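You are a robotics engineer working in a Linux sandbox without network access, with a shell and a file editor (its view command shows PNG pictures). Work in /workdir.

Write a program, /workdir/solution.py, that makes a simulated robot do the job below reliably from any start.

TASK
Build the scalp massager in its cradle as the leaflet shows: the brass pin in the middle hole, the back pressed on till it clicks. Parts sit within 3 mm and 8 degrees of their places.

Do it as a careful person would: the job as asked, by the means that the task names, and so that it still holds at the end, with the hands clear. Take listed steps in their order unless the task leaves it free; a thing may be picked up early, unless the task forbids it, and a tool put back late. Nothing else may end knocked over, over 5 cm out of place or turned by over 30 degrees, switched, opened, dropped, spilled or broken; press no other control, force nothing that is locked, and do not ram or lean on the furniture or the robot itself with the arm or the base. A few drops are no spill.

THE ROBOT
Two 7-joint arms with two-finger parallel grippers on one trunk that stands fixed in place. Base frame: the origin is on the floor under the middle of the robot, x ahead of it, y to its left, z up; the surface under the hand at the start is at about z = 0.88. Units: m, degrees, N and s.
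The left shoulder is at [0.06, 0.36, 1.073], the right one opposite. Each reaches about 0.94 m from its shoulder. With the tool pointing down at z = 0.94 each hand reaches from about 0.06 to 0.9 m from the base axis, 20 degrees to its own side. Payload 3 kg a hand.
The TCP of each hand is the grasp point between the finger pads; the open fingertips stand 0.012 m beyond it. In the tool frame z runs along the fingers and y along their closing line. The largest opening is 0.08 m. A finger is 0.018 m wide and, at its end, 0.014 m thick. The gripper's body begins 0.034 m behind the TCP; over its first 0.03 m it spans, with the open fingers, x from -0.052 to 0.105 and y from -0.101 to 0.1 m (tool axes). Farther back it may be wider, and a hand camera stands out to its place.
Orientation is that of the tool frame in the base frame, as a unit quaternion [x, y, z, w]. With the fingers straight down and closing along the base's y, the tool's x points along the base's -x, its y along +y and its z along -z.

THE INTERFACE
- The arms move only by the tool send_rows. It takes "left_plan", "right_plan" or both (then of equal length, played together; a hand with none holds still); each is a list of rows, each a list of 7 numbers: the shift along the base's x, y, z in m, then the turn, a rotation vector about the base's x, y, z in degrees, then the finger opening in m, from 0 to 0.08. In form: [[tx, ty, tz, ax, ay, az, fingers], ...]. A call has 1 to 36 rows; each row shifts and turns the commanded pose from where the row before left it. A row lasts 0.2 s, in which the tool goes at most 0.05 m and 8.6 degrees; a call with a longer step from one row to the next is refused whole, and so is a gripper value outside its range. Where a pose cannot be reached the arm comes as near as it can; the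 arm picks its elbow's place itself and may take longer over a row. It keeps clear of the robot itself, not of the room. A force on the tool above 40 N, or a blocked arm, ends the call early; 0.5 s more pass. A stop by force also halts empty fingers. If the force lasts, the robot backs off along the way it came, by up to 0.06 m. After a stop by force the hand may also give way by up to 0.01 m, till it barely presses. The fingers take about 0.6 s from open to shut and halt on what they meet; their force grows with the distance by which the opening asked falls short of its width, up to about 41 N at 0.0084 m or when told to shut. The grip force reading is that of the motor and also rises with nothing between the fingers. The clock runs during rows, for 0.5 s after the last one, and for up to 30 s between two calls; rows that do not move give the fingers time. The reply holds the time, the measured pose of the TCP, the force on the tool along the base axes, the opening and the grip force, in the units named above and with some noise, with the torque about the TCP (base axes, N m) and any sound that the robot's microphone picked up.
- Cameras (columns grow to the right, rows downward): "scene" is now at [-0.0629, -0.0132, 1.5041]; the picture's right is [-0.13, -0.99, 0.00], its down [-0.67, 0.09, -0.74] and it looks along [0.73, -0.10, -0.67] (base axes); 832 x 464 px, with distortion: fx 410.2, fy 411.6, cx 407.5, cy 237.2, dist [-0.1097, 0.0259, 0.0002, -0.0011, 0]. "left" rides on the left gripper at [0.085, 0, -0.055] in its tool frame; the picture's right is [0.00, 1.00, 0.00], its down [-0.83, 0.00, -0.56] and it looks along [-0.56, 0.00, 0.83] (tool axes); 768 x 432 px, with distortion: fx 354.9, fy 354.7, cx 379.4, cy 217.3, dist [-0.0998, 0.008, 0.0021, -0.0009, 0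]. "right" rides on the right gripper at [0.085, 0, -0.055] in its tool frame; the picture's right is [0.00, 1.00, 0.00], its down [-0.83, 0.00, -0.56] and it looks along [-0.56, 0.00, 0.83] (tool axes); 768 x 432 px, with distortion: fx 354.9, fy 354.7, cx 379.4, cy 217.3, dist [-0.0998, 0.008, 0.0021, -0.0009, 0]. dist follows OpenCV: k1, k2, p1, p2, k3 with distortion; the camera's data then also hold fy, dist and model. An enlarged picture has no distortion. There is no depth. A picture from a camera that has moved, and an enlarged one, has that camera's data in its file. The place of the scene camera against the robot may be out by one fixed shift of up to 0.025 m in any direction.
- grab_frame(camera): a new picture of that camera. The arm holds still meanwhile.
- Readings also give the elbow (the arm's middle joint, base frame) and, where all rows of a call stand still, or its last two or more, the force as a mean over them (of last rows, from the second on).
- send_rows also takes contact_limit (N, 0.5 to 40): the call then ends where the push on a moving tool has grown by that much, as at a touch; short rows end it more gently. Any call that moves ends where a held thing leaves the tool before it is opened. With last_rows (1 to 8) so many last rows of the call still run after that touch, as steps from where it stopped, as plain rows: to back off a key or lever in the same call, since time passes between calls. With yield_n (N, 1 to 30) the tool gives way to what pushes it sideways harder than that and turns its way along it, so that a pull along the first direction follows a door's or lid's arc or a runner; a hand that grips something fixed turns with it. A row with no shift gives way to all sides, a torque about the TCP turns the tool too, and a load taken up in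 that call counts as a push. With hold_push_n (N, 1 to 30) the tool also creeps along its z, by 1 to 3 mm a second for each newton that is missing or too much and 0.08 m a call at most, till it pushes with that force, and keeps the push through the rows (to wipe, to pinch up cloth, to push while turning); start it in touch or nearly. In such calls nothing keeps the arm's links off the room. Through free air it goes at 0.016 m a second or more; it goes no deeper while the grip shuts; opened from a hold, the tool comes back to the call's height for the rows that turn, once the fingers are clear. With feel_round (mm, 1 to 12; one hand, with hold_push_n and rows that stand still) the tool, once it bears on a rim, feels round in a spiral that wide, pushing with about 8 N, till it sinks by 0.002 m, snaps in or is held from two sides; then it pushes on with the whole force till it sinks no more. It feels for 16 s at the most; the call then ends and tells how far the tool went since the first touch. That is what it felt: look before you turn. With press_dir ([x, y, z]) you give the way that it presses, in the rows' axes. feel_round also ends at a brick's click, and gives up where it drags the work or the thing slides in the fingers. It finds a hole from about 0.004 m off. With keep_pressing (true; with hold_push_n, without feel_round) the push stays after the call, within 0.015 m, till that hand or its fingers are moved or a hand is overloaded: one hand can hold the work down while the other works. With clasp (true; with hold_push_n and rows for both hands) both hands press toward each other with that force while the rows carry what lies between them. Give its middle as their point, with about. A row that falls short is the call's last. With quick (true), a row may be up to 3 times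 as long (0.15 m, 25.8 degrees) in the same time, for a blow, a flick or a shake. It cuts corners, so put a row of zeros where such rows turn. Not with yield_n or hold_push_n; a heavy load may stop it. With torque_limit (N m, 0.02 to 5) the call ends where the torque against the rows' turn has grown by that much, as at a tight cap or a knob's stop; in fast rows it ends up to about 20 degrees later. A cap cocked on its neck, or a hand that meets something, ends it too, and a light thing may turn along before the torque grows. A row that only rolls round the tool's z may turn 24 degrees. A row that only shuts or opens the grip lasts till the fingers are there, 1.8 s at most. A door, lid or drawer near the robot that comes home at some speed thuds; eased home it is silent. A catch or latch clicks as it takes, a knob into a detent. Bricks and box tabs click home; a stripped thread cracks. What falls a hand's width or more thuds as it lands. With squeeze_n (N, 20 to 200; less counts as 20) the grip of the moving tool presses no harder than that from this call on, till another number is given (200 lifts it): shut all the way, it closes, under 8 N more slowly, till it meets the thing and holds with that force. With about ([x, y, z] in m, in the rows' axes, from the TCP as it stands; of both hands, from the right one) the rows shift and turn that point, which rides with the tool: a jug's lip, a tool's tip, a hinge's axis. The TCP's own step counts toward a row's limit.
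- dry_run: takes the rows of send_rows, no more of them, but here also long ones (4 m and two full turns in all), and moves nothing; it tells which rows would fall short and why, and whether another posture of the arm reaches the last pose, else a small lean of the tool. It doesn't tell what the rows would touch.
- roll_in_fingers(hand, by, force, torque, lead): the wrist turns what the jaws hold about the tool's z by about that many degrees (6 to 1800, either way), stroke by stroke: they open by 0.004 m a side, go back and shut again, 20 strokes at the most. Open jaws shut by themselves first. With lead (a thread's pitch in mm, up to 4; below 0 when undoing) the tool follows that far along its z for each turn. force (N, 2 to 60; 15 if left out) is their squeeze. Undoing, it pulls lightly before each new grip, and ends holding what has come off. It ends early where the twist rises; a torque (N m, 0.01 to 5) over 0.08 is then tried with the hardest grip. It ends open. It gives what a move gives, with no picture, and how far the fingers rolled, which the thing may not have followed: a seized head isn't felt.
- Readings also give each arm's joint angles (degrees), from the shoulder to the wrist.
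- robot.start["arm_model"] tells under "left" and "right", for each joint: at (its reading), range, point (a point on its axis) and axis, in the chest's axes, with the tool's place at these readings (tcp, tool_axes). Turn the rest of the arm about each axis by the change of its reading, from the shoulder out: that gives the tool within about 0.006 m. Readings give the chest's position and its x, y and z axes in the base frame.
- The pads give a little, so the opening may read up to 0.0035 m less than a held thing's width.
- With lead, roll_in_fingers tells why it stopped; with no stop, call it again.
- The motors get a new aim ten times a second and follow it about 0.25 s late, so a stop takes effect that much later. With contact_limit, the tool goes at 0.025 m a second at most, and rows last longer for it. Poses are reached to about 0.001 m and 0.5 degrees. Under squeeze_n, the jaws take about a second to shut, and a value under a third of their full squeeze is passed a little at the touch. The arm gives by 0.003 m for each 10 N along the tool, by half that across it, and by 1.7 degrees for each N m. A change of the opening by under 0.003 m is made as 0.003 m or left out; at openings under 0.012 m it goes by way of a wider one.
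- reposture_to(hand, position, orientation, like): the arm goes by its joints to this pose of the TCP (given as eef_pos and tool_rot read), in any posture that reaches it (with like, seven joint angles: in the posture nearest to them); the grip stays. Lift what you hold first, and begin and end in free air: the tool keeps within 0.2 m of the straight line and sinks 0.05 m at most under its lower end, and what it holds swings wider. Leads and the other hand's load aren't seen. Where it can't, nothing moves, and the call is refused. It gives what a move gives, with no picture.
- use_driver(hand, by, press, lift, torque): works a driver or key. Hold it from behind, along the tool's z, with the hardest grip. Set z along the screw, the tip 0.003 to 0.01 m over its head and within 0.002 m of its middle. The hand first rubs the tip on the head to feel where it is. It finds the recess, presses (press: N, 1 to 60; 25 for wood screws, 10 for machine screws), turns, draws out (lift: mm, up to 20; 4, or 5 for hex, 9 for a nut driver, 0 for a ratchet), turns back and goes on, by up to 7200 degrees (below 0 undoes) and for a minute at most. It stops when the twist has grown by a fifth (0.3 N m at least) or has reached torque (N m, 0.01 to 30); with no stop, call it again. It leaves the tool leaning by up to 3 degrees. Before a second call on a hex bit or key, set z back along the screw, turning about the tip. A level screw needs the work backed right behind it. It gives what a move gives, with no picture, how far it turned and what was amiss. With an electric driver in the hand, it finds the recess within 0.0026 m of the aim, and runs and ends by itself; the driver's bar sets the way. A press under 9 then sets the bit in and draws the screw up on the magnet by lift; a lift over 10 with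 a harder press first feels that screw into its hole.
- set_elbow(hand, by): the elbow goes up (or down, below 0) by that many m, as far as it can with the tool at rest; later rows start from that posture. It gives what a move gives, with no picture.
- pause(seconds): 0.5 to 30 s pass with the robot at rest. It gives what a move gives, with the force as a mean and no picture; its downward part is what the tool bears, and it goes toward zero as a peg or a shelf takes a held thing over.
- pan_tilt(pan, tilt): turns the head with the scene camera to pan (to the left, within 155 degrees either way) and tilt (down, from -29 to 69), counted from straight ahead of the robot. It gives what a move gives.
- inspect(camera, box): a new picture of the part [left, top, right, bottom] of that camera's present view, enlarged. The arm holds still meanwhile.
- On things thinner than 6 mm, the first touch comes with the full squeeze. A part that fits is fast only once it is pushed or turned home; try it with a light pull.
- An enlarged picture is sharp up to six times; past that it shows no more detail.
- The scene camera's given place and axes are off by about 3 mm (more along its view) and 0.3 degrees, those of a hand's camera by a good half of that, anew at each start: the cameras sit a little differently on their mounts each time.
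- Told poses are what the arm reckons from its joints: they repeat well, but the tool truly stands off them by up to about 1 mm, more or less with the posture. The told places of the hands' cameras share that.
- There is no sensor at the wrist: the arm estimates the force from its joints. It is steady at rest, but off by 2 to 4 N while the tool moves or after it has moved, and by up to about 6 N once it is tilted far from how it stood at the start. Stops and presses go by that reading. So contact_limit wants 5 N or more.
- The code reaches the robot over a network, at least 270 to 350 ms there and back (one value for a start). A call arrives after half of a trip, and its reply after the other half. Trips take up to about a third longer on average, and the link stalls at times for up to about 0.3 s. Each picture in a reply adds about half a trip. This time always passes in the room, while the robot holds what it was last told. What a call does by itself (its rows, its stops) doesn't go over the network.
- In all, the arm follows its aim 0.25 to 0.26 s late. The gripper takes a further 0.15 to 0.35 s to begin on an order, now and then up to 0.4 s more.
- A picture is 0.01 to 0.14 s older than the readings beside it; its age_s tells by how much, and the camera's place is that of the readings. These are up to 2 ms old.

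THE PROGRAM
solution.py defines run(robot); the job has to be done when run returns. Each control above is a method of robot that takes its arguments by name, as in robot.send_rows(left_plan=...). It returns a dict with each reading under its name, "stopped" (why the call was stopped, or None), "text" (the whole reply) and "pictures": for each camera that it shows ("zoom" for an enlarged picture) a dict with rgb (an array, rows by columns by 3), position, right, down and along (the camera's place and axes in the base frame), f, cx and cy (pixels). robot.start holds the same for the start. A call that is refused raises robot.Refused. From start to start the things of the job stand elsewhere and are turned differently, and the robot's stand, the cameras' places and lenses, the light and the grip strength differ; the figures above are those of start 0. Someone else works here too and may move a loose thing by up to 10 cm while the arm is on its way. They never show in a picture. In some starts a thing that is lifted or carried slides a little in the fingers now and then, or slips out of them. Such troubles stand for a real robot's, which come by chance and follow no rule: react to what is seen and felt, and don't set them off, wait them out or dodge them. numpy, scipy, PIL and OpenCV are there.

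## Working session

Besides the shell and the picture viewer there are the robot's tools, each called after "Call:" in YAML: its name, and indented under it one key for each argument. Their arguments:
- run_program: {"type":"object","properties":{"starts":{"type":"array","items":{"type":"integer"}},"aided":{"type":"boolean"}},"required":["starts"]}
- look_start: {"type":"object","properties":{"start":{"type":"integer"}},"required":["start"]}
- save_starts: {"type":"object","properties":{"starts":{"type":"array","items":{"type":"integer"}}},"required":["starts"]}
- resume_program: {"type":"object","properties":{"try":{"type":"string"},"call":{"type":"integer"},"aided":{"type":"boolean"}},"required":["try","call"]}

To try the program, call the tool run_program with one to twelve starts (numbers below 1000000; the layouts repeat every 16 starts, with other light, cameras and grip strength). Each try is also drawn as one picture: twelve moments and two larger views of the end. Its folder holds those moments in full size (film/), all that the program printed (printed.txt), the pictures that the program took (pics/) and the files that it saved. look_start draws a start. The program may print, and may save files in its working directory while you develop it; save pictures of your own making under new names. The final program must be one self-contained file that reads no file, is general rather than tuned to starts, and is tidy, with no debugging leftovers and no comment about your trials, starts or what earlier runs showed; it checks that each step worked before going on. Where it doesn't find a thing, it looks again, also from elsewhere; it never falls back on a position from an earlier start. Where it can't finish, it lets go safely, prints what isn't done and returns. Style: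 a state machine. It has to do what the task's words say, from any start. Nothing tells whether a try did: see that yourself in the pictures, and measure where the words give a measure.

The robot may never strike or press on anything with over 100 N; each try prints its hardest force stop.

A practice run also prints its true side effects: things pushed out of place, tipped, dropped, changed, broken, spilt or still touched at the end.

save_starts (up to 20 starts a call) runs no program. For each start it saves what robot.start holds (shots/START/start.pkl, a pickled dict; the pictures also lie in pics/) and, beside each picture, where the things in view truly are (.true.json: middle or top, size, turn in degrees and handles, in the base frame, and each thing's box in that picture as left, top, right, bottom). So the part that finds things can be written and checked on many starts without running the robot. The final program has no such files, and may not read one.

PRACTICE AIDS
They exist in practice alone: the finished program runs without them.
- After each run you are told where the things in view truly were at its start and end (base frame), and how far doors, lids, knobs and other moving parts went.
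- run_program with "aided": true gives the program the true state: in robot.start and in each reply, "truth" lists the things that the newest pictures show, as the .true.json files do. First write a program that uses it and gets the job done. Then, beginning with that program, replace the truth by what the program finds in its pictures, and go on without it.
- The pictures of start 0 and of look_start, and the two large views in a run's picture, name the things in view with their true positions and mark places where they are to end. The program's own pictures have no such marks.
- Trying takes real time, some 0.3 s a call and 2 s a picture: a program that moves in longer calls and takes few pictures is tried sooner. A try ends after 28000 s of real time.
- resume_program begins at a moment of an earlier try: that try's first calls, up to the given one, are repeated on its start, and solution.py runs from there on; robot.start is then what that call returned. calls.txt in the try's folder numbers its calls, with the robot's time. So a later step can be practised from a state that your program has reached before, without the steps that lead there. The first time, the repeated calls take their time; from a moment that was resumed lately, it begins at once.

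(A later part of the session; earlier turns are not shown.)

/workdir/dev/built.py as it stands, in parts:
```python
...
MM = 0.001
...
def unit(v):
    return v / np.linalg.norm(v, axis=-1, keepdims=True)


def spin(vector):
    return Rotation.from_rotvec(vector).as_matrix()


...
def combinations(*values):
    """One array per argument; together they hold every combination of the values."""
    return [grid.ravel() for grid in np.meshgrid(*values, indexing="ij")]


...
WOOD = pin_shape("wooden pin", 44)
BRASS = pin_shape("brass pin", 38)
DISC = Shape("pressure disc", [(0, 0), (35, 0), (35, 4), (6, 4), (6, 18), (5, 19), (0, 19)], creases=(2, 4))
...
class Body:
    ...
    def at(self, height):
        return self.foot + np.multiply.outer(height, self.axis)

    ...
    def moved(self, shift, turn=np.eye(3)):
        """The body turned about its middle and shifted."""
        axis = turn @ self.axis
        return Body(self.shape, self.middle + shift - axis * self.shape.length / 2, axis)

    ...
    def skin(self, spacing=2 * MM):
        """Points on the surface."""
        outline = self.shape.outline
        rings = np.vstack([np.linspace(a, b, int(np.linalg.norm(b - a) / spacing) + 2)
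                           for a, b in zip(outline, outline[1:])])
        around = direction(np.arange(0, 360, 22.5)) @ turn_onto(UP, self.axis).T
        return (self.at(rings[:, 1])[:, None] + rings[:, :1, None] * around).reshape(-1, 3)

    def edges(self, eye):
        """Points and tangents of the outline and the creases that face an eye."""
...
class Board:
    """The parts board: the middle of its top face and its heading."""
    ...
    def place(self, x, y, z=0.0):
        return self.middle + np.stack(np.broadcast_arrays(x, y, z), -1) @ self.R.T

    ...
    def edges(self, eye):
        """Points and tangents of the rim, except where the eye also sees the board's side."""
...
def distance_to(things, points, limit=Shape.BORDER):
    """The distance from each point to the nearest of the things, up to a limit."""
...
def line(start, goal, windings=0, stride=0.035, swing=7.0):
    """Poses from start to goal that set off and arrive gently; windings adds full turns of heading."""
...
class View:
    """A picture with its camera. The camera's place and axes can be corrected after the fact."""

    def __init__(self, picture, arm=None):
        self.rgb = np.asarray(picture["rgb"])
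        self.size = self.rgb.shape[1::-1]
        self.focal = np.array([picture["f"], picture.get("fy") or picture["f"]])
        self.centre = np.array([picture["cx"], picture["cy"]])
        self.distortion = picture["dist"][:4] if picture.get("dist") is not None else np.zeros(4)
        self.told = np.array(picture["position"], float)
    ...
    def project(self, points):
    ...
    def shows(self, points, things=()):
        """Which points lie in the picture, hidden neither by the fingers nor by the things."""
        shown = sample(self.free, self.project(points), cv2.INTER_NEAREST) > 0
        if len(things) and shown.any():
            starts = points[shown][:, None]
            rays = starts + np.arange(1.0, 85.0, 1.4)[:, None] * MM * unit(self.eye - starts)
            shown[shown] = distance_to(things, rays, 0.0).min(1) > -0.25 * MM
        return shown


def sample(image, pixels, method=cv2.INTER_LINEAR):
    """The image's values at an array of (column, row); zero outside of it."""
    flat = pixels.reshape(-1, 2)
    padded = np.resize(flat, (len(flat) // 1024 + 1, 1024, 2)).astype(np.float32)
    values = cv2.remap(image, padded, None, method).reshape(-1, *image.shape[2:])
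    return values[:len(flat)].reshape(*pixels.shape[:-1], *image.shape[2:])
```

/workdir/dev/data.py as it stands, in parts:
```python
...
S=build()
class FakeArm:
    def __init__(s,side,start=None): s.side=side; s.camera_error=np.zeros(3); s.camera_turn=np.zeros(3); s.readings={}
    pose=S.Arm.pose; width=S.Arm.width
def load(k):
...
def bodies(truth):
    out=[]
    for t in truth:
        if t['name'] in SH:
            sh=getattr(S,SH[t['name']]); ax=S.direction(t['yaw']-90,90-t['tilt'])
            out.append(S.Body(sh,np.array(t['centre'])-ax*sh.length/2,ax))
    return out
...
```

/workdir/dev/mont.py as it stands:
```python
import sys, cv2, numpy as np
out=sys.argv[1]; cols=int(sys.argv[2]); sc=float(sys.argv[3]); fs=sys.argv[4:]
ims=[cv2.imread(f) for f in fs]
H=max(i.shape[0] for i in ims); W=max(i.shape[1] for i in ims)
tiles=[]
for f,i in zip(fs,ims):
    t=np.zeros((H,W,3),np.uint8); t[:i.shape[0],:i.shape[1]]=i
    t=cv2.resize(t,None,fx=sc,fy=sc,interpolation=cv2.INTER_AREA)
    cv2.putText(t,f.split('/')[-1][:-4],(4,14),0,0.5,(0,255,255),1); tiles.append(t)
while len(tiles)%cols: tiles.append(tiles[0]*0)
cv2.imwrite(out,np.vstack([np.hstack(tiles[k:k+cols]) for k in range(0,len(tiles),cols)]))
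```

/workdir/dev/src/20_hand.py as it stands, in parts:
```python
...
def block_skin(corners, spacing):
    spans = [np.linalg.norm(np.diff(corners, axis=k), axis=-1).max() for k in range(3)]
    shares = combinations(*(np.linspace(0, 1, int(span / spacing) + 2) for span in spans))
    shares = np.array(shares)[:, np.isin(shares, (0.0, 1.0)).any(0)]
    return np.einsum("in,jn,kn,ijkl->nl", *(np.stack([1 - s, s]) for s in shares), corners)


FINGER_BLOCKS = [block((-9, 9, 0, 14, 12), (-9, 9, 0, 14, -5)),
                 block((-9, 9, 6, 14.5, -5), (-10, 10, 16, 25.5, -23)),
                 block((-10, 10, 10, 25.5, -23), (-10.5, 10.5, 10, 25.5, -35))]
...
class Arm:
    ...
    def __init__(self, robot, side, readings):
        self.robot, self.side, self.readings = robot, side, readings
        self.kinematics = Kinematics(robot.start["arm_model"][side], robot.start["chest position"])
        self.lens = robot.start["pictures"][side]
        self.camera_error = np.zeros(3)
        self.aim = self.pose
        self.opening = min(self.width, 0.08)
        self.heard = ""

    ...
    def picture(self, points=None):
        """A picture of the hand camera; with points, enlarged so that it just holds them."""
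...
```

View /workdir/dev/a.png

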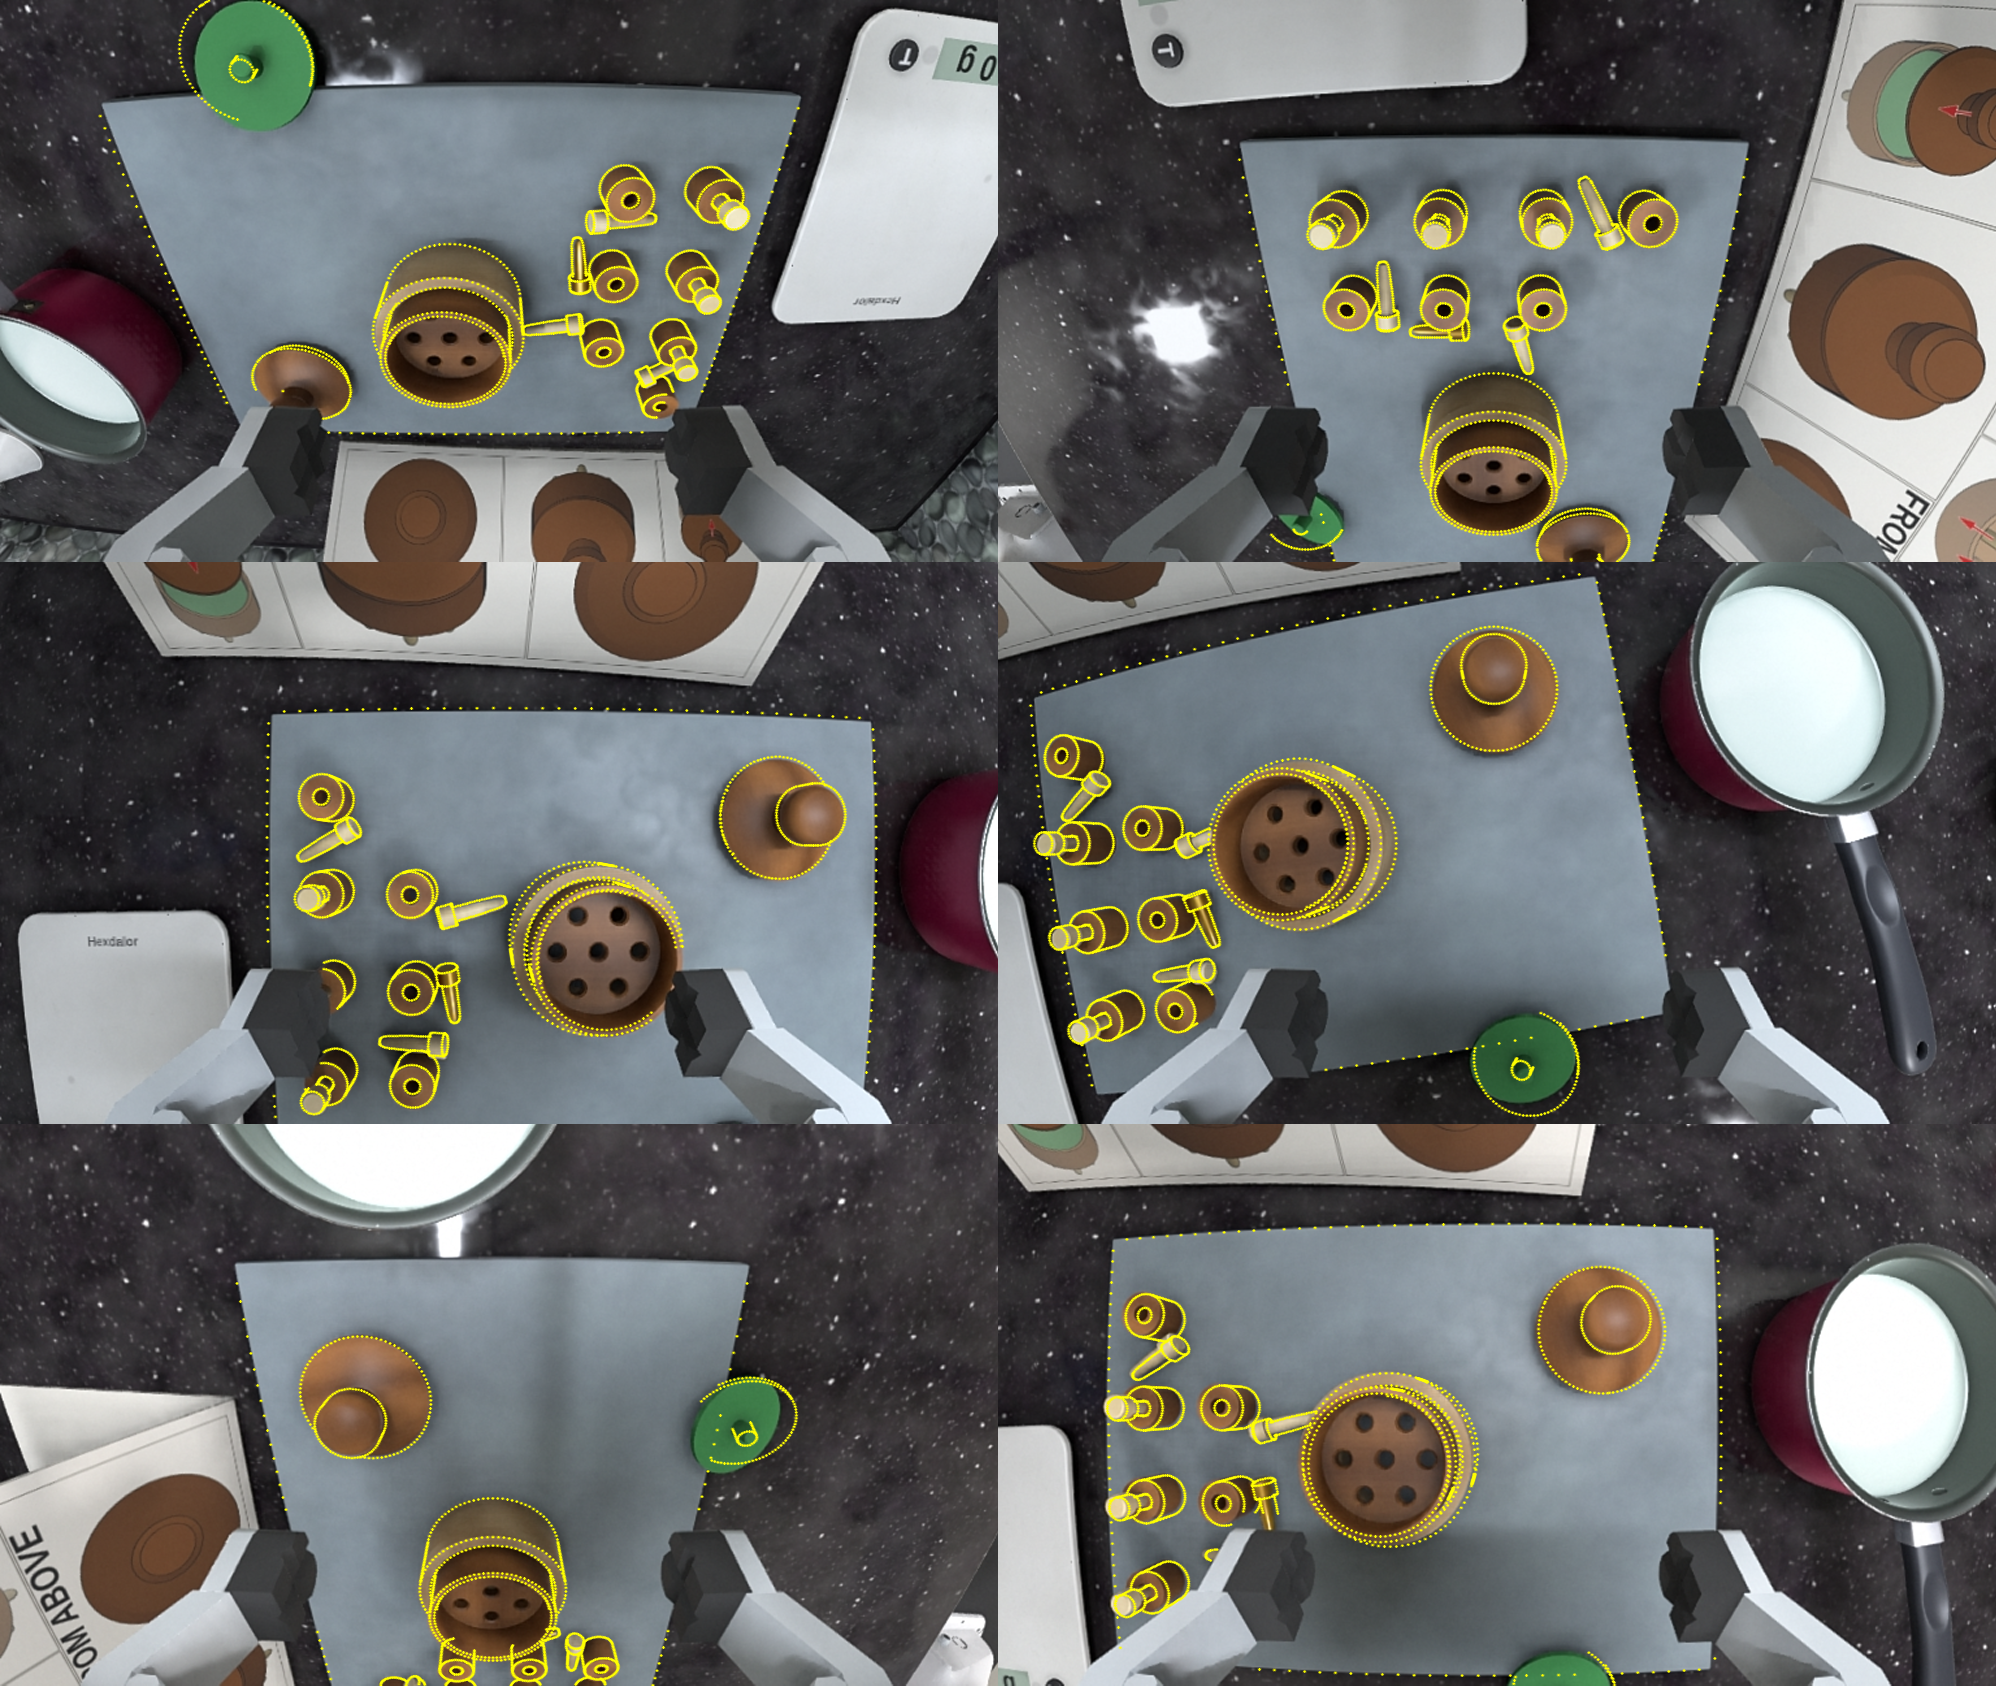

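```bash
cd /workdir/dev && cat > t2.py <<'EOF'
from data import *
pts={}
for k in (0,1,2,3,4,5,6,7,8,9):
    start,V,truth,arms=load(k)
    B=bodies(truth); cup=[b for b in B if b.shape is S.HEAD][0]
    board=S.Board([*cup.foot[:2],0.892],0)
    things=B+board.stands+[board.cradle]
    for v in V['left']+V['right']:
        img=cv2.GaussianBlur(v.rgb.astype(np.float32),(0,0),0.8)
        P=board.place(*S.combinations(np.linspace(-.14,.14,30),np.linspace(-.2,.2,30)),0.0005); P=P[v.shows(P,things)]
        c=S.sample(img,v.project(P)); ref=np.median(c,0)
        if v is V['left'][0] or v is V['right'][-1:]: print(k,ref)
        def add(n,c):
            L=np.log((c+8)/(ref+8)); pts.setdefault(n,[]).append(np.c_[L[:,0]-L[:,2],L[:,1]-(L[:,0]+L[:,2])/2,L.mean(1)])
        add('board',c[::4])
        P=board.place(*S.combinations(np.linspace(-.3,-.2,10),np.linspace(-.2,.2,20)),-0.012); P=P[v.shows(P,things)]
        add('counter',S.sample(img,v.project(P)))
        P=board.place(*S.combinations(np.linspace(-.12,0,6),np.linspace(.26,.38,6)),0.006); P=P[v.shows(P,things)]
        add('scale',S.sample(img,v.project(P)))
        for b in things:
            P=b.skin(0.003); 
            if b.shape in S.PINS: P=b.at(np.linspace(0.008,b.shape.length-0.002,12)); P=P+S.unit(v.eye-P)*0.001; P=P[v.shows(P,[t for t in things if t is not b])]
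            else: P=P[np.random.rand(len(P))<(0.05 if b.shape is S.STAND else 0.1)]; P=P[v.shows(P,things)]
            if len(P): add(b.shape.name,S.sample(img,v.project(P)))
im=np.full((700,1500,3),255,np.uint8)
cols={'board':(255,0,0),'counter':(0,0,0),'scale':(200,200,0),'stand':(0,0,200),'head':(100,0,200),'back':(200,0,200),'cradle':(120,120,120),'pressure disc':(0,160,0),'wooden pin':(0,220,220),'brass pin':(0,140,255)}
for n,col in cols.items():
    X=np.vstack(pts[n]); print(n,len(X),np.round(np.percentile(X,[5,50,95],axis=0).T,2).tolist())
    X=X[np.random.permutation(len(X))[:1500]]
    for u,w,l in X:
        cv2.circle(im,(int(150+u*280),int(450-w*550)),1,col,-1); cv2.circle(im,(int(900+u*280),int(250-l*230)),1,col,-1)
for u in np.arange(0,2.1,0.5):
    for o in (150,900): cv2.line(im,(int(o+u*280),0),(int(o+u*280),700),(200,200,200))
for w in np.arange(-0.4,0.8,0.2): cv2.line(im,(0,int(450-w*550)),(740,int(450-w*550)),(200,200,200) if abs(w)>.01 else (0,0,0))
for w in np.arange(-1.5,1.1,0.5): cv2.line(im,(760,int(250-w*230)),(1500,int(250-w*230)),(200,200,200) if abs(w)>.01 else (0,0,0))
cv2.imwrite('a.png',im)
EOF
time python3 t2.py
```

```text
0 [163.92892 169.08807 172.67903]
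1 [134.74225 132.7187  132.15385]
2 [119.9586  127.77325 138.19537]
3 [118.9609  131.72015 141.18222]
4 [135.19925 145.55237 161.3615 ]
5 [144.26526 149.81497 154.29526]
6 [138.45082 146.24704 157.02618]
7 [127.68898 138.69862 145.37958]
8 [127.259964 131.85822  142.60039 ]
9 [134.62738 138.50546 141.88177]
board 10651 [[-0.02, -0.0, 0.08], [-0.01, 0.0, 0.01], [-0.43, -0.0, 0.18]]
counter 3774 [[0.1, 0.14, 0.18], [-0.09, -0.05, -0.02], [-1.27, -0.92, -0.23]]
scale 1361 [[0.08, 0.11, 0.13], [-0.01, -0.01, -0.0], [0.17, 0.36, 0.51]]
stand 4151 [[0.04, 0.67, 0.97], [-0.05, -0.01, 0.03], [-1.28, -0.49, -0.11]]
head 3323 [[0.38, 0.72, 1.11], [-0.06, -0.02, 0.04], [-1.67, -0.53, -0.07]]
back 2489 [[0.14, 0.78, 0.94], [-0.06, -0.02, 0.02], [-1.24, -0.37, -0.03]]
cradle 1250 [[0.05, 0.47, 0.65], [-0.01, 0.02, 0.05], [-0.87, -0.26, 0.13]]
pressure disc 2006 [[-0.04, -0.02, 0.03], [0.05, 0.49, 0.59], [-1.12, -0.34, -0.15]]
wooden pin 3866 [[0.29, 0.41, 0.66], [0.01, 0.04, 0.06], [-0.61, 0.16, 0.43]]
brass pin 707 [[0.54, 1.17, 1.46], [0.02, 0.26, 0.35], [-1.17, -0.51, 0.31]]
real	0m2.409s
user	0m2.458s
sys	0m0.121s
```

View /workdir/dev/a.png

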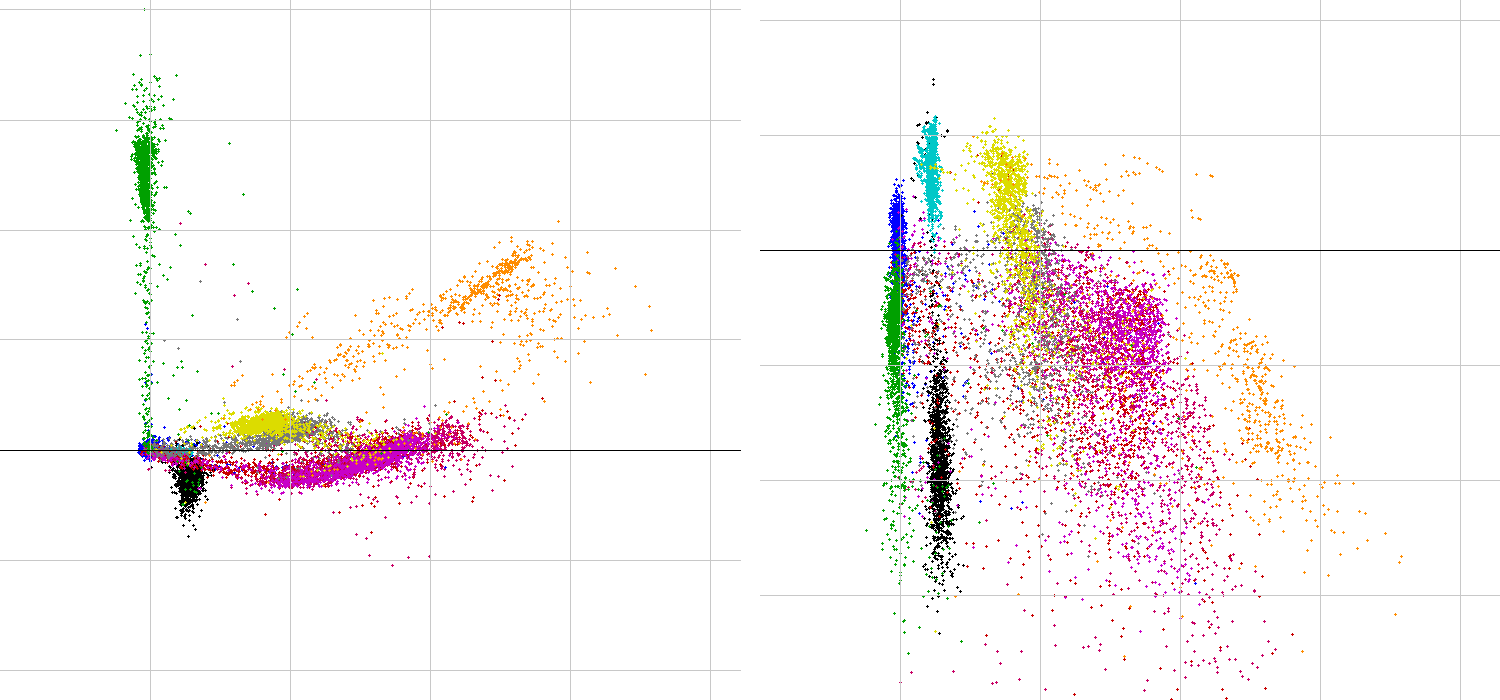

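```bash
cd /workdir/dev && cat > src/30_view.py <<'EOF'


# ---------------------------------------------------------------------------------- pictures

def sample(image, pixels, method=cv2.INTER_LINEAR):
    """The image's values at an array of (column, row); zero outside of it."""
    flat = pixels.reshape(-1, 2)
    padded = np.zeros((len(flat) // 1024 + 1, 1024, 2), np.float32)
    padded.reshape(-1, 2)[:len(flat)] = flat
    values = cv2.remap(image, padded, None, method).reshape(-1, *image.shape[2:])
    return values[:len(flat)].reshape(*pixels.shape[:-1], *image.shape[2:])


def ramp(values, none, full):
    return np.clip((values - none) / (full - none), 0, 1)


class View:
    """A picture with its camera. The camera's place and axes can be corrected after the fact."""

    def __init__(self, picture, arm=None):
        self.rgb = np.asarray(picture["rgb"])
        self.size = self.rgb.shape[1::-1]
        self.focal = np.array([picture["f"], picture.get("fy") or picture["f"]])
        self.centre = np.array([picture["cx"], picture["cy"]])
        self.distortion = picture["dist"][:4] if picture.get("dist") is not None else np.zeros(4)
        self.eye = np.array(picture["position"], float)
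        self.axes = Rotation.from_matrix([picture["right"], picture["down"], picture["along"]]).as_matrix()
        self.free = np.zeros(self.rgb.shape[:2], np.uint8)
        self.free[3:-3, 3:-3] = 1
        self.arm = arm
        if arm is not None:
            self.tool = arm.pose
            self.correct(*arm.camera_error @ self.tool.R.T)
            self._mask_fingers(arm.width)
        red, green, blue = np.moveaxis(np.log(cv2.GaussianBlur(self.rgb.astype(np.float32), (0, 0), 0.8) + 8), -1, 0)
        self.colours = np.dstack([red - blue, green - (red + blue) / 2, (red + green + blue) / 3])
        self.tones = self.rgb.astype(np.float32) @ np.float32([[0.33, 0.9, -0.6], [0.33, 0, 1.2], [0.33, -0.9, -0.6]]) / 255

    def correct(self, shift, turn):
        self.eye = self.eye + shift
        self.axes = self.axes @ spin(turn).T

    def _mask_fingers(self, width):
        for corners, side in itertools.product(FINGER_BLOCKS, (1, -1)):
            grown = corners + 1.5 * MM * np.sign(corners - corners.mean((0, 1, 2)))
            points = (block_skin(grown, 6 * MM) + [0, width / 2, 0]) * [1, side, 1]
            hull = cv2.convexHull(self.project(self.tool.p + points @ self.tool.R.T).astype(np.int32))
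            cv2.fillConvexPoly(self.free, hull, 0)

    def project(self, points):
        right, down, along = np.moveaxis((points - self.eye) @ self.axes.T, -1, 0)
        along = np.maximum(along, np.hypot(right, down) / 1.7 + 1e-6)
        x, y = right / along, down / along
        k1, k2, p1, p2 = self.distortion
        r2 = x * x + y * y
        scale = 1 + k1 * r2 + k2 * r2 * r2
        bent = np.stack([x * scale + 2 * p1 * x * y + p2 * (r2 + 2 * x * x),
                         y * scale + 2 * p2 * x * y + p1 * (r2 + 2 * y * y)], -1)
        return bent * self.focal + self.centre

    def read(self, image, points):
        return sample(image, self.project(points))

    def shows(self, points, things=()):
        """Which points lie in the picture, hidden neither by the fingers nor by the things."""
        shown = sample(self.free, self.project(points), cv2.INTER_NEAREST) > 0
        if len(things) and shown.any():
            starts = points[shown][:, None]
            rays = starts + np.geomspace(1.0, 100.0, 36)[:, None] * MM * unit(self.eye - starts)
            shown[shown] = distance_to(things, rays, 0.0).min(1) > -0.25 * MM
        return shown

    def likeness(self, shape):
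        """For each pixel, from 0 to 1, how well its colour suits a part; colours count from the board's."""
        warm, green, _ = np.moveaxis(self.colours - self.arm.board_colour, -1, 0)
        if shape is WOOD:
            return ramp(warm, 0.15, 0.25) * ramp(warm, 0.7, 0.55) * ramp(green, 0.0, 0.025) * ramp(green, 0.12, 0.08)
        if shape is BRASS:
            return ramp(warm, 0.3, 0.5) * ramp(green - 0.1 * warm, 0.02, 0.05)
        if shape is DISC:
            return ramp(green - 0.5 * np.abs(warm), 0.1, 0.3)
        return ramp(warm, 0.25, 0.45) * ramp(green - 0.12 * warm, -0.02, -0.05)

    def match(self, points, tangents, reach, image):
        """Looks for the image's edges beside a model's edge points.

        Gives each point's miss in m, the direction in the room along which it counts, and a weight.
        """
        pixels = self.project(points)
        along = unit(self.project(points + 0.1 * MM * tangents) - pixels + 1e-9)
        normal = along[:, ::-1] * [1, -1]
        slopes = np.stack([((self.project(points + 0.1 * MM * e) - pixels) * normal).sum(1) for e in np.eye(3)], 1)
        scale = np.linalg.norm(slopes, axis=1) / (0.1 * MM)
        step = max(reach * np.median(scale), 2.0) / 8
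        offsets = np.arange(-9, 10) * step
        spots = pixels[:, None] + offsets[:, None] * normal[:, None]
        change = sum(sample(image, spots + max(step, 0.8) * (shift * along + normal)[:, None])
                     - sample(image, spots + max(step, 0.8) * (shift * along - normal)[:, None]) for shift in (-1, 0, 1))
        strength = np.linalg.norm(np.atleast_3d(change), axis=-1) / 3
        before, here, after = strength[:, :-2], strength[:, 1:-1], strength[:, 2:]
        merit = here * (here >= np.maximum(before, after)) * np.exp(-(offsets[1:-1] / offsets[-1]) ** 2)
        best = np.arange(len(points)), merit.argmax(1)
        between = (before - after)[best] / np.minimum(2 * (before + after - 2 * here)[best], -1e-9)
        miss = (offsets[1:-1][best[1]] + step * np.clip(between, -0.5, 0.5)) / scale
        return miss, unit(slopes), ramp(merit[best], 0.02, 0.1)


class Outline:
    """The edges of some bodies as far as a view shows them."""

    def __init__(self, view, bodies, others=()):
        points, tangents = (np.vstack(part) for part in zip(*(body.edges(view.eye) for body in bodies)))
        shown = view.shows(points, [*bodies, *others])
        self.view, self.points, self.tangents = view, points[shown], tangents[shown]
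        distance = np.linalg.norm(self.points - view.eye, axis=1)
        self.blur = np.hypot(0.2 * MM, 0.4 * distance / view.focal[0])

    def equations(self, pivot, reach, image):
        """Weighted rows and misses for a shift and a turn about the pivot."""
        if not len(self.points):
            return np.zeros((0, 6)), np.zeros(0)
        miss, slopes, weight = self.view.match(self.points, self.tangents, reach, image)
        weight = np.sqrt(weight) / (1 + (miss / np.maximum(reach / 2.5, 1.5 * self.blur)) ** 2) / (3 * self.blur)
        return np.hstack([slopes, np.cross(self.points - pivot, slopes)]) * weight[:, None], miss * weight

    def hits(self):
        """For each point, from 0 to 1, whether the picture has an edge right there."""
        if not len(self.points):
            return np.zeros(0)
        miss, _, weight = self.view.match(self.points, self.tangents, 1.5 * MM, self.view.tones)
        return np.sqrt(weight) * ramp(np.abs(miss) / self.blur, 3.0, 1.5)


def settle(equations, offset, spread):
    """The step that best meets the equations, held back by how far it is from the first guess."""
    rows, misses = (np.concatenate(part) for part in zip(*equations))
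    return np.linalg.solve(rows.T @ rows + np.diag(spread ** -2.0), rows.T @ misses - offset / spread ** 2)


def leeway(shift, degrees):
    return np.concatenate([np.broadcast_to(shift, 3), np.radians(np.broadcast_to(degrees, 3))])


def fit(body, views, others, reaches, spread, by_colour=False):
    """Moves a body till its edges lie on those in the views."""
    images = [view.likeness(body.shape) if by_colour else view.tones for view in views]
    offset = np.zeros(6)
    for reach in reaches:
        step = settle([Outline(view, [body], others).equations(body.middle, reach * MM, image)
                       for view, image in zip(views, images)], offset, spread)
        body, offset = body.moved(step[:3], spin(step[3:])), offset + step
    return body


def register(view, landmarks, others, reaches, spread):
    """Corrects a view's camera till the landmarks lie on its edges. Returns the whole correction."""
    offset = np.zeros(6)
    for reach in reaches:
        rows, misses = Outline(view, landmarks, others).equations(view.eye, reach * MM, view.tones)
        step = settle([(-rows, misses)], offset, spread)
        view.correct(step[:3], step[3:])
        offset += step
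    return offset
EOF
sed -i 's/self.camera_error = np.zeros(3)/self.camera_error = np.zeros((2, 3))\n        self.board_colour = np.zeros(3, np.float32)/' src/20_hand.py
sed -i 's/s.camera_error=np.zeros(3); s.camera_turn=np.zeros(3)/s.camera_error=np.zeros((2,3)); s.board_colour=np.zeros(3,np.float32)/' data.py
cat > t3.py <<'EOF'
from data import *
import time
np.set_printoptions(precision=2,suppress=True,linewidth=150)
for k in (0,2,3,5):
    start,V,truth,arms=load(k)
    B=bodies(truth); cup=[b for b in B if b.shape is S.HEAD][0]
    board=S.Board([*cup.foot[:2],0.892],0)
    for v in V['left']+V['right']:
        t=time.time()
        o=S.register(v,board.stands+[board.cradle,board],B,(5,4,3,2,2,1.5,1.5,1.5),S.leeway(0.004,0.5))
        h=S.Outline(v,board.stands+[board.cradle,board],B).hits()
        P=board.place(*S.combinations(np.linspace(-.14,.14,30),np.linspace(-.2,.2,30)),0.0005); P=P[v.shows(P,B)]
        print(k,v.arm.side,o[:3]@v.tool.R*1e3,np.degrees(o[3:]@v.tool.R),len(h),round(h.mean(),2),round(time.time()-t,2),np.median(v.read(v.colours,P),0))
EOF
python3 t3.py
```

```text
0 left [ 2.8   1.8  -2.08] [ 0.12  0.01 -0.07] 1091 0.95 0.11 [-0.06  0.    5.14]
0 left [ 1.38  0.27 -1.15] [ 0.09 -0.44 -0.04] 1056 0.94 0.11 [-0.05  0.    5.18]
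0 left [-0.06  1.47 -2.97] [-0.18 -0.14 -0.2 ] 1016 0.92 0.1 [-0.06  0.    5.04]
0 left [ 0.09  1.49 -3.47] [-0.24 -0.14 -0.2 ] 1144 0.95 0.11 [-0.06  0.    4.98]
0 left [-0.05  1.24 -2.2 ] [-0.17 -0.26 -0.16] 1001 0.94 0.1 [-0.06  0.    5.17]
0 right [ 1.71  0.59 -0.95] [-0.04 -0.   -0.05] 1039 0.93 0.11 [-0.02  0.    4.94]
0 right [ 0.89  0.58 -2.85] [-0.22  0.37 -0.06] 602 0.88 0.08 [-0.02  0.01  4.81]
0 right [ 2.   -0.32 -1.91] [-0.35  0.07 -0.14] 1014 0.94 0.1 [-0.02  0.    4.9 ]
2 left [ 3.2  -0.46 -4.85] [ 0.14 -0.03 -0.19] 1091 0.91 0.11 [-0.13 -0.01  4.9 ]
2 left [ 4.48 -0.25 -4.62] [-0.06 -0.   -0.21] 1056 0.87 0.11 [-0.12 -0.01  4.81]
2 left [ 4.11 -1.68 -4.82] [ 0.06  0.25 -0.21] 1053 0.8 0.1 [-0.13 -0.01  4.74]
2 left [ 4.14 -1.72 -5.04] [ 0.05  0.26 -0.18] 1098 0.9 0.11 [-0.13 -0.01  4.83]
2 left [ 4.32 -1.74 -4.95] [ 0.03  0.17 -0.21] 1014 0.9 0.1 [-0.13 -0.01  4.87]
2 right [-0.6   2.67  0.05] [-0.08 -0.24  0.07] 1052 0.94 0.1 [-0.12 -0.01  4.86]
2 right [-0.49  1.99 -1.04] [-0.08  0.12  0.09] 627 0.86 0.08 [-0.11 -0.01  4.68]
2 right [0.72 1.57 0.32] [-0.33  0.03  0.03] 1023 0.94 0.1 [-0.11 -0.01  4.77]
3 left [ 0.35  0.02 -1.11] [ 0.32  0.08 -0.08] 1106 0.94 0.11 [-0.16  0.01  4.92]
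3 left [ 1.51 -0.52 -0.1 ] [ 0.04 -0.19 -0.09] 1104 0.93 0.11 [-0.15  0.01  4.97]
3 left [ 0.56 -1.18 -1.14] [-0.04  0.27 -0.16] 1062 0.93 0.1 [-0.16  0.01  4.99]
3 left [ 1.12 -1.24 -1.37] [-0.07  0.23 -0.16] 1137 0.94 0.11 [-0.16  0.01  4.85]
3 left [ 1.51 -0.95 -0.71] [-0.05  0.05 -0.12] 1035 0.93 0.11 [-0.16  0.01  4.96]
3 right [-1.85  1.24 -0.03] [ 0.35 -0.14 -0.16] 1049 0.94 0.11 [-0.13  0.01  4.94]
3 right [-1.57  1.02 -1.78] [ 0.22  0.4  -0.14] 628 0.92 0.08 [-0.12  0.02  4.87]
3 right [-0.47  1.12 -0.39] [-0.05  0.09 -0.31] 1045 0.96 0.11 [-0.12  0.01  4.92]
5 left [-3.62  1.41  3.91] [ 0.34 -0.17 -0.04] 1075 0.93 0.11 [-0.07  0.    5.02]
5 left [-1.8   1.7   4.96] [ 0.02 -0.4  -0.01] 1053 0.92 0.12 [-0.06  0.    5.09]
5 left [-1.88 -0.03  4.45] [ 0.01  0.02 -0.13] 1006 0.89 0.1 [-0.07  0.    5.03]
5 left [-1.72 -0.15  4.15] [-0.05  0.04 -0.11] 1128 0.93 0.11 [-0.07  0.    5.02]
5 left [-1.17  0.2   4.62] [-0.08 -0.1  -0.16] 998 0.92 0.1 [-0.07  0.    5.05]
5 right [ 0.45 -0.52 -3.18] [ 0.18  0.02 -0.19] 1044 0.93 0.1 [-0.06 -0.01  4.95]
5 right [ 0.37 -0.56 -4.1 ] [ 0.12  0.33 -0.14] 632 0.86 0.08 [-0.05 -0.    4.77]
5 right [ 1.03 -1.15 -3.14] [-0.1   0.18 -0.26] 1015 0.94 0.1 [-0.05 -0.01  4.91]
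```

```bash
cd /workdir/dev && cat > t4.py <<'EOF'
from data import *
np.set_printoptions(precision=2,suppress=True,linewidth=150)
acc={}
for k in (0,2,3,5,6,7,8,9):
    start,V,truth,arms=load(k)
    B=bodies(truth); cup=[b for b in B if b.shape is S.HEAD][0]
    board=S.Board([*cup.foot[:2],0.892],0)
    fixed=board.stands+[board.cradle]
    VV=V['left']+V['right']
    for v in VV: S.register(v,fixed+[board],B,(5,4,3,2,2,1.5,1.5,1.5),S.leeway(0.004,0.5))
    for i,b in enumerate(B):
        if b.shape is S.DISC and b.axis[2]<0.99: continue
        B[i]=S.fit(b,VV,fixed+[x for x in B if x is not b],(2,1.5,1.5),S.leeway([.002,.002,.0001],0.3))
    for v in VV:
        for b in B+fixed:
            if b.shape is S.DISC and b.axis[2]<0.99: continue
            o=S.Outline(v,[b],[x for x in B+fixed if x is not b])
            if not len(o.points): continue
            miss,sl,w=v.match(o.points,o.tangents,0.002,v.tones)
            h=(o.points-b.foot)@b.axis; rad=o.points-b.at(h); r=np.linalg.norm(rad,axis=1); rad/=r[:,None]
            ring=np.abs(o.tangents@b.axis)<1e-3
            for j in range(len(h)):
                key=(b.shape.name,'ring',round(r[j]*1e3,1),round(h[j]*1e3,1)) if ring[j] else (b.shape.name,'side',0,int(h[j]*1e3/6)*6)
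                acc.setdefault(key,[]).append((miss[j]*1e3,sl[j]@rad[j],sl[j]@b.axis,w[j]))
        o=S.Outline(v,[board],B+fixed); miss,sl,w=v.match(o.points,o.tangents,0.002,v.tones)
        for j in range(len(miss)):
            n=np.cross(o.tangents[j],S.UP); side=n@S.unit(v.eye-o.points[j])>0
            acc.setdefault(('board','ring',int(side),int(abs(n[0]))),[]).append((miss[j]*1e3,sl[j]@n,sl[j][2],w[j]))
for key in sorted(acc):
    A=np.array(acc[key]); 
    if len(A)<60: continue
    X=A[:,1:3]*([1,1] if key[1]=='ring' else [1,0]); x=np.zeros(2)
    for it in range(10):
        w=np.sqrt(A[:,3])/(1+((A[:,0]-X@x)/0.7)**2); x=np.linalg.solve((X*w[:,None]**2).T@X+np.eye(2)*0.5,(X*w[:,None]**2).T@A[:,0])
    print(key,len(A),'dr,dh',x,'mad %.2f w %.2f'%(np.median(np.abs(A[:,0]-X@x)),A[:,3].mean()))
EOF
python3 t4.py
```

```text
('back', 'ring', np.float64(13.0), np.float64(54.0)) 150 dr,dh [ 0.44 -0.85] mad 0.13 w 1.00
('back', 'ring', np.float64(18.0), np.float64(35.0)) 1367 dr,dh [-1.08 -0.47] mad 0.62 w 0.44
('back', 'ring', np.float64(18.0), np.float64(48.0)) 1375 dr,dh [ 0.04 -0.53] mad 0.19 w 0.64
('back', 'ring', np.float64(36.0), np.float64(0.0)) 1246 dr,dh [-0.48  1.76] mad 2.41 w 0.40
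('back', 'ring', np.float64(40.0), np.float64(8.0)) 2383 dr,dh [0.05 2.41] mad 0.12 w 0.97
('back', 'ring', np.float64(40.0), np.float64(11.0)) 2333 dr,dh [-0.09 -0.2 ] mad 0.09 w 1.00
('back', 'side', 0, 6) 119 dr,dh [-0.06  0.  ] mad 0.10 w 1.00
('back', 'side', 0, 18) 85 dr,dh [0.57 0.  ] mad 0.21 w 0.57
('back', 'side', 0, 24) 106 dr,dh [0.56 0.  ] mad 0.67 w 0.12
('back', 'side', 0, 30) 260 dr,dh [-0.95  0.  ] mad 0.86 w 0.24
('back', 'side', 0, 36) 275 dr,dh [-0.56  0.  ] mad 0.35 w 0.55
('back', 'side', 0, 42) 348 dr,dh [-0.09  0.  ] mad 0.27 w 0.54
('back', 'side', 0, 48) 143 dr,dh [-0.17  0.  ] mad 0.13 w 1.00
('board', 'ring', 0, 0) 3021 dr,dh [-0.02 -0.35] mad 0.39 w 1.00
('board', 'ring', 0, 1) 2730 dr,dh [-0.09 -0.43] mad 0.17 w 0.99
('brass pin', 'ring', np.float64(2.2), np.float64(0.0)) 94 dr,dh [-0.72  0.88] mad 0.41 w 0.93
('brass pin', 'ring', np.float64(6.0), np.float64(38.0)) 135 dr,dh [ 0.1  -0.54] mad 0.35 w 0.93
('brass pin', 'ring', np.float64(7.0), np.float64(28.0)) 853 dr,dh [-0.02 -0.3 ] mad 0.30 w 0.62
('brass pin', 'ring', np.float64(7.0), np.float64(37.0)) 1398 dr,dh [-0.07 -0.35] mad 0.27 w 0.93
('brass pin', 'side', 0, 0) 112 dr,dh [-0.79  0.  ] mad 0.49 w 0.88
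('brass pin', 'side', 0, 6) 119 dr,dh [-0.47  0.  ] mad 0.43 w 0.85
('brass pin', 'side', 0, 12) 202 dr,dh [-0.22  0.  ] mad 0.37 w 0.67
('brass pin', 'side', 0, 18) 270 dr,dh [-0.27  0.  ] mad 0.56 w 0.58
('brass pin', 'side', 0, 24) 191 dr,dh [-0.3  0. ] mad 0.50 w 0.68
('brass pin', 'side', 0, 30) 341 dr,dh [-0.45  0.  ] mad 0.50 w 0.84
('brass pin', 'side', 0, 36) 140 dr,dh [-0.08  0.  ] mad 0.41 w 0.93
('cradle', 'ring', np.float64(42.0), np.float64(41.0)) 2976 dr,dh [-0.08  0.17] mad 0.09 w 0.98
('cradle', 'ring', np.float64(49.0), np.float64(0.0)) 2152 dr,dh [-0.09 -0.33] mad 0.12 w 0.72
('cradle', 'ring', np.float64(49.0), np.float64(41.0)) 4216 dr,dh [ 0.08 -0.26] mad 0.09 w 0.96
('cradle', 'side', 0, 0) 512 dr,dh [-0.05  0.  ] mad 0.17 w 0.89
('cradle', 'side', 0, 6) 512 dr,dh [-0.04  0.  ] mad 0.19 w 0.91
('cradle', 'side', 0, 12) 512 dr,dh [-0.08  0.  ] mad 0.20 w 0.92
('cradle', 'side', 0, 18) 512 dr,dh [-0.11  0.  ] mad 0.16 w 0.94
('cradle', 'side', 0, 24) 512 dr,dh [-0.11  0.  ] mad 0.18 w 0.96
('cradle', 'side', 0, 30) 512 dr,dh [-0.05  0.  ] mad 0.16 w 0.99
('cradle', 'side', 0, 36) 384 dr,dh [0.07 0.  ] mad 0.07 w 0.99
('head', 'ring', np.float64(36.0), np.float64(28.0)) 1268 dr,dh [0.88 2.63] mad 0.19 w 0.94
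('head', 'ring', np.float64(37.0), np.float64(31.0)) 5649 dr,dh [-0.04  0.14] mad 0.11 w 0.86
('head', 'ring', np.float64(40.0), np.float64(0.0)) 1108 dr,dh [1.59 7.88] mad 0.18 w 1.00
('head', 'ring', np.float64(40.0), np.float64(31.0)) 5621 dr,dh [0.05 0.13] mad 0.09 w 0.93
('head', 'side', 0, 0) 512 dr,dh [-0.25  0.  ] mad 1.77 w 0.98
('head', 'side', 0, 6) 512 dr,dh [-0.12  0.  ] mad 1.17 w 0.97
('head', 'side', 0, 12) 512 dr,dh [-0.1  0. ] mad 0.68 w 0.95
('head', 'side', 0, 18) 384 dr,dh [-0.01  0.  ] mad 0.22 w 0.94
('head', 'side', 0, 24) 512 dr,dh [-0.03  0.  ] mad 0.18 w 0.87
('head', 'side', 0, 30) 128 dr,dh [0.01 0.  ] mad 0.12 w 0.82
('pressure disc', 'ring', np.float64(6.0), np.float64(18.0)) 918 dr,dh [-0.66 -0.79] mad 0.33 w 0.50
('pressure disc', 'ring', np.float64(35.0), np.float64(-0.0)) 1426 dr,dh [-0.05  0.88] mad 0.20 w 0.95
('pressure disc', 'ring', np.float64(35.0), np.float64(4.0)) 3551 dr,dh [-0.03  0.76] mad 0.15 w 0.96
('pressure disc', 'side', 0, 0) 233 dr,dh [-0.07  0.  ] mad 0.17 w 0.88
('pressure disc', 'side', 0, 6) 339 dr,dh [-0.08  0.  ] mad 0.27 w 0.72
('pressure disc', 'side', 0, 12) 333 dr,dh [0.03 0.  ] mad 0.65 w 0.51
('stand', 'ring', np.float64(5.0), np.float64(21.0)) 5726 dr,dh [-0.15  0.28] mad 0.17 w 0.84
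('stand', 'ring', np.float64(14.0), np.float64(0.0)) 10463 dr,dh [-0.16 -0.65] mad 0.12 w 0.89
('stand', 'ring', np.float64(14.0), np.float64(21.0)) 19414 dr,dh [0.01 0.2 ] mad 0.09 w 0.96
('stand', 'side', 0, 0) 3079 dr,dh [-0.27  0.  ] mad 0.17 w 0.80
('stand', 'side', 0, 6) 3053 dr,dh [-0.29  0.  ] mad 0.18 w 0.89
('stand', 'side', 0, 12) 3025 dr,dh [-0.2  0. ] mad 0.15 w 0.98
('stand', 'side', 0, 18) 1506 dr,dh [-0.06  0.  ] mad 0.07 w 0.98
('wooden pin', 'ring', np.float64(2.2), np.float64(-0.0)) 634 dr,dh [0.15 0.79] mad 0.30 w 0.86
('wooden pin', 'ring', np.float64(2.9), np.float64(1.0)) 142 dr,dh [-0.21  0.24] mad 0.49 w 0.88
('wooden pin', 'ring', np.float64(6.0), np.float64(44.0)) 1178 dr,dh [ 0.57 -0.41] mad 0.18 w 0.88
('wooden pin', 'ring', np.float64(7.0), np.float64(34.0)) 4374 dr,dh [ 0.17 -0.26] mad 0.22 w 0.82
('wooden pin', 'ring', np.float64(7.0), np.float64(43.0)) 6774 dr,dh [ 0.15 -0.16] mad 0.18 w 0.95
('wooden pin', 'side', 0, 0) 914 dr,dh [-0.44  0.  ] mad 0.58 w 0.89
('wooden pin', 'side', 0, 6) 990 dr,dh [-0.31  0.  ] mad 0.48 w 0.89
('wooden pin', 'side', 0, 12) 1400 dr,dh [-0.32  0.  ] mad 0.37 w 0.79
('wooden pin', 'side', 0, 18) 2266 dr,dh [-0.22  0.  ] mad 0.25 w 0.85
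('wooden pin', 'side', 0, 24) 1397 dr,dh [-0.01  0.  ] mad 0.24 w 0.92
('wooden pin', 'side', 0, 30) 1149 dr,dh [-0.02  0.  ] mad 0.26 w 0.91
('wooden pin', 'side', 0, 36) 2403 dr,dh [0. 0.] mad 0.23 w 0.95
('wooden pin', 'side', 0, 42) 917 dr,dh [0.08 0.  ] mad 0.19 w 0.93
```

```bash
cd /workdir && ls runs/009_start12/pics/*.png | xargs -n1 basename | tr '\n' ' '; python3 dev/mont.py dev/a.png 3 0.75 runs/005_start7/pics/0{11,13,17,19,29,32,34,37,39}_*.png
```

```text
170_right.png 175_scene.png 176_zoom.png 182_zoom.png 183_scene.png 184_zoom.png 186_zoom.png 189_zoom.png 191_zoom.png 194_zoom.png 196_zoom.png 198_zoom.png 201_scene.png 202_zoom.png 
```

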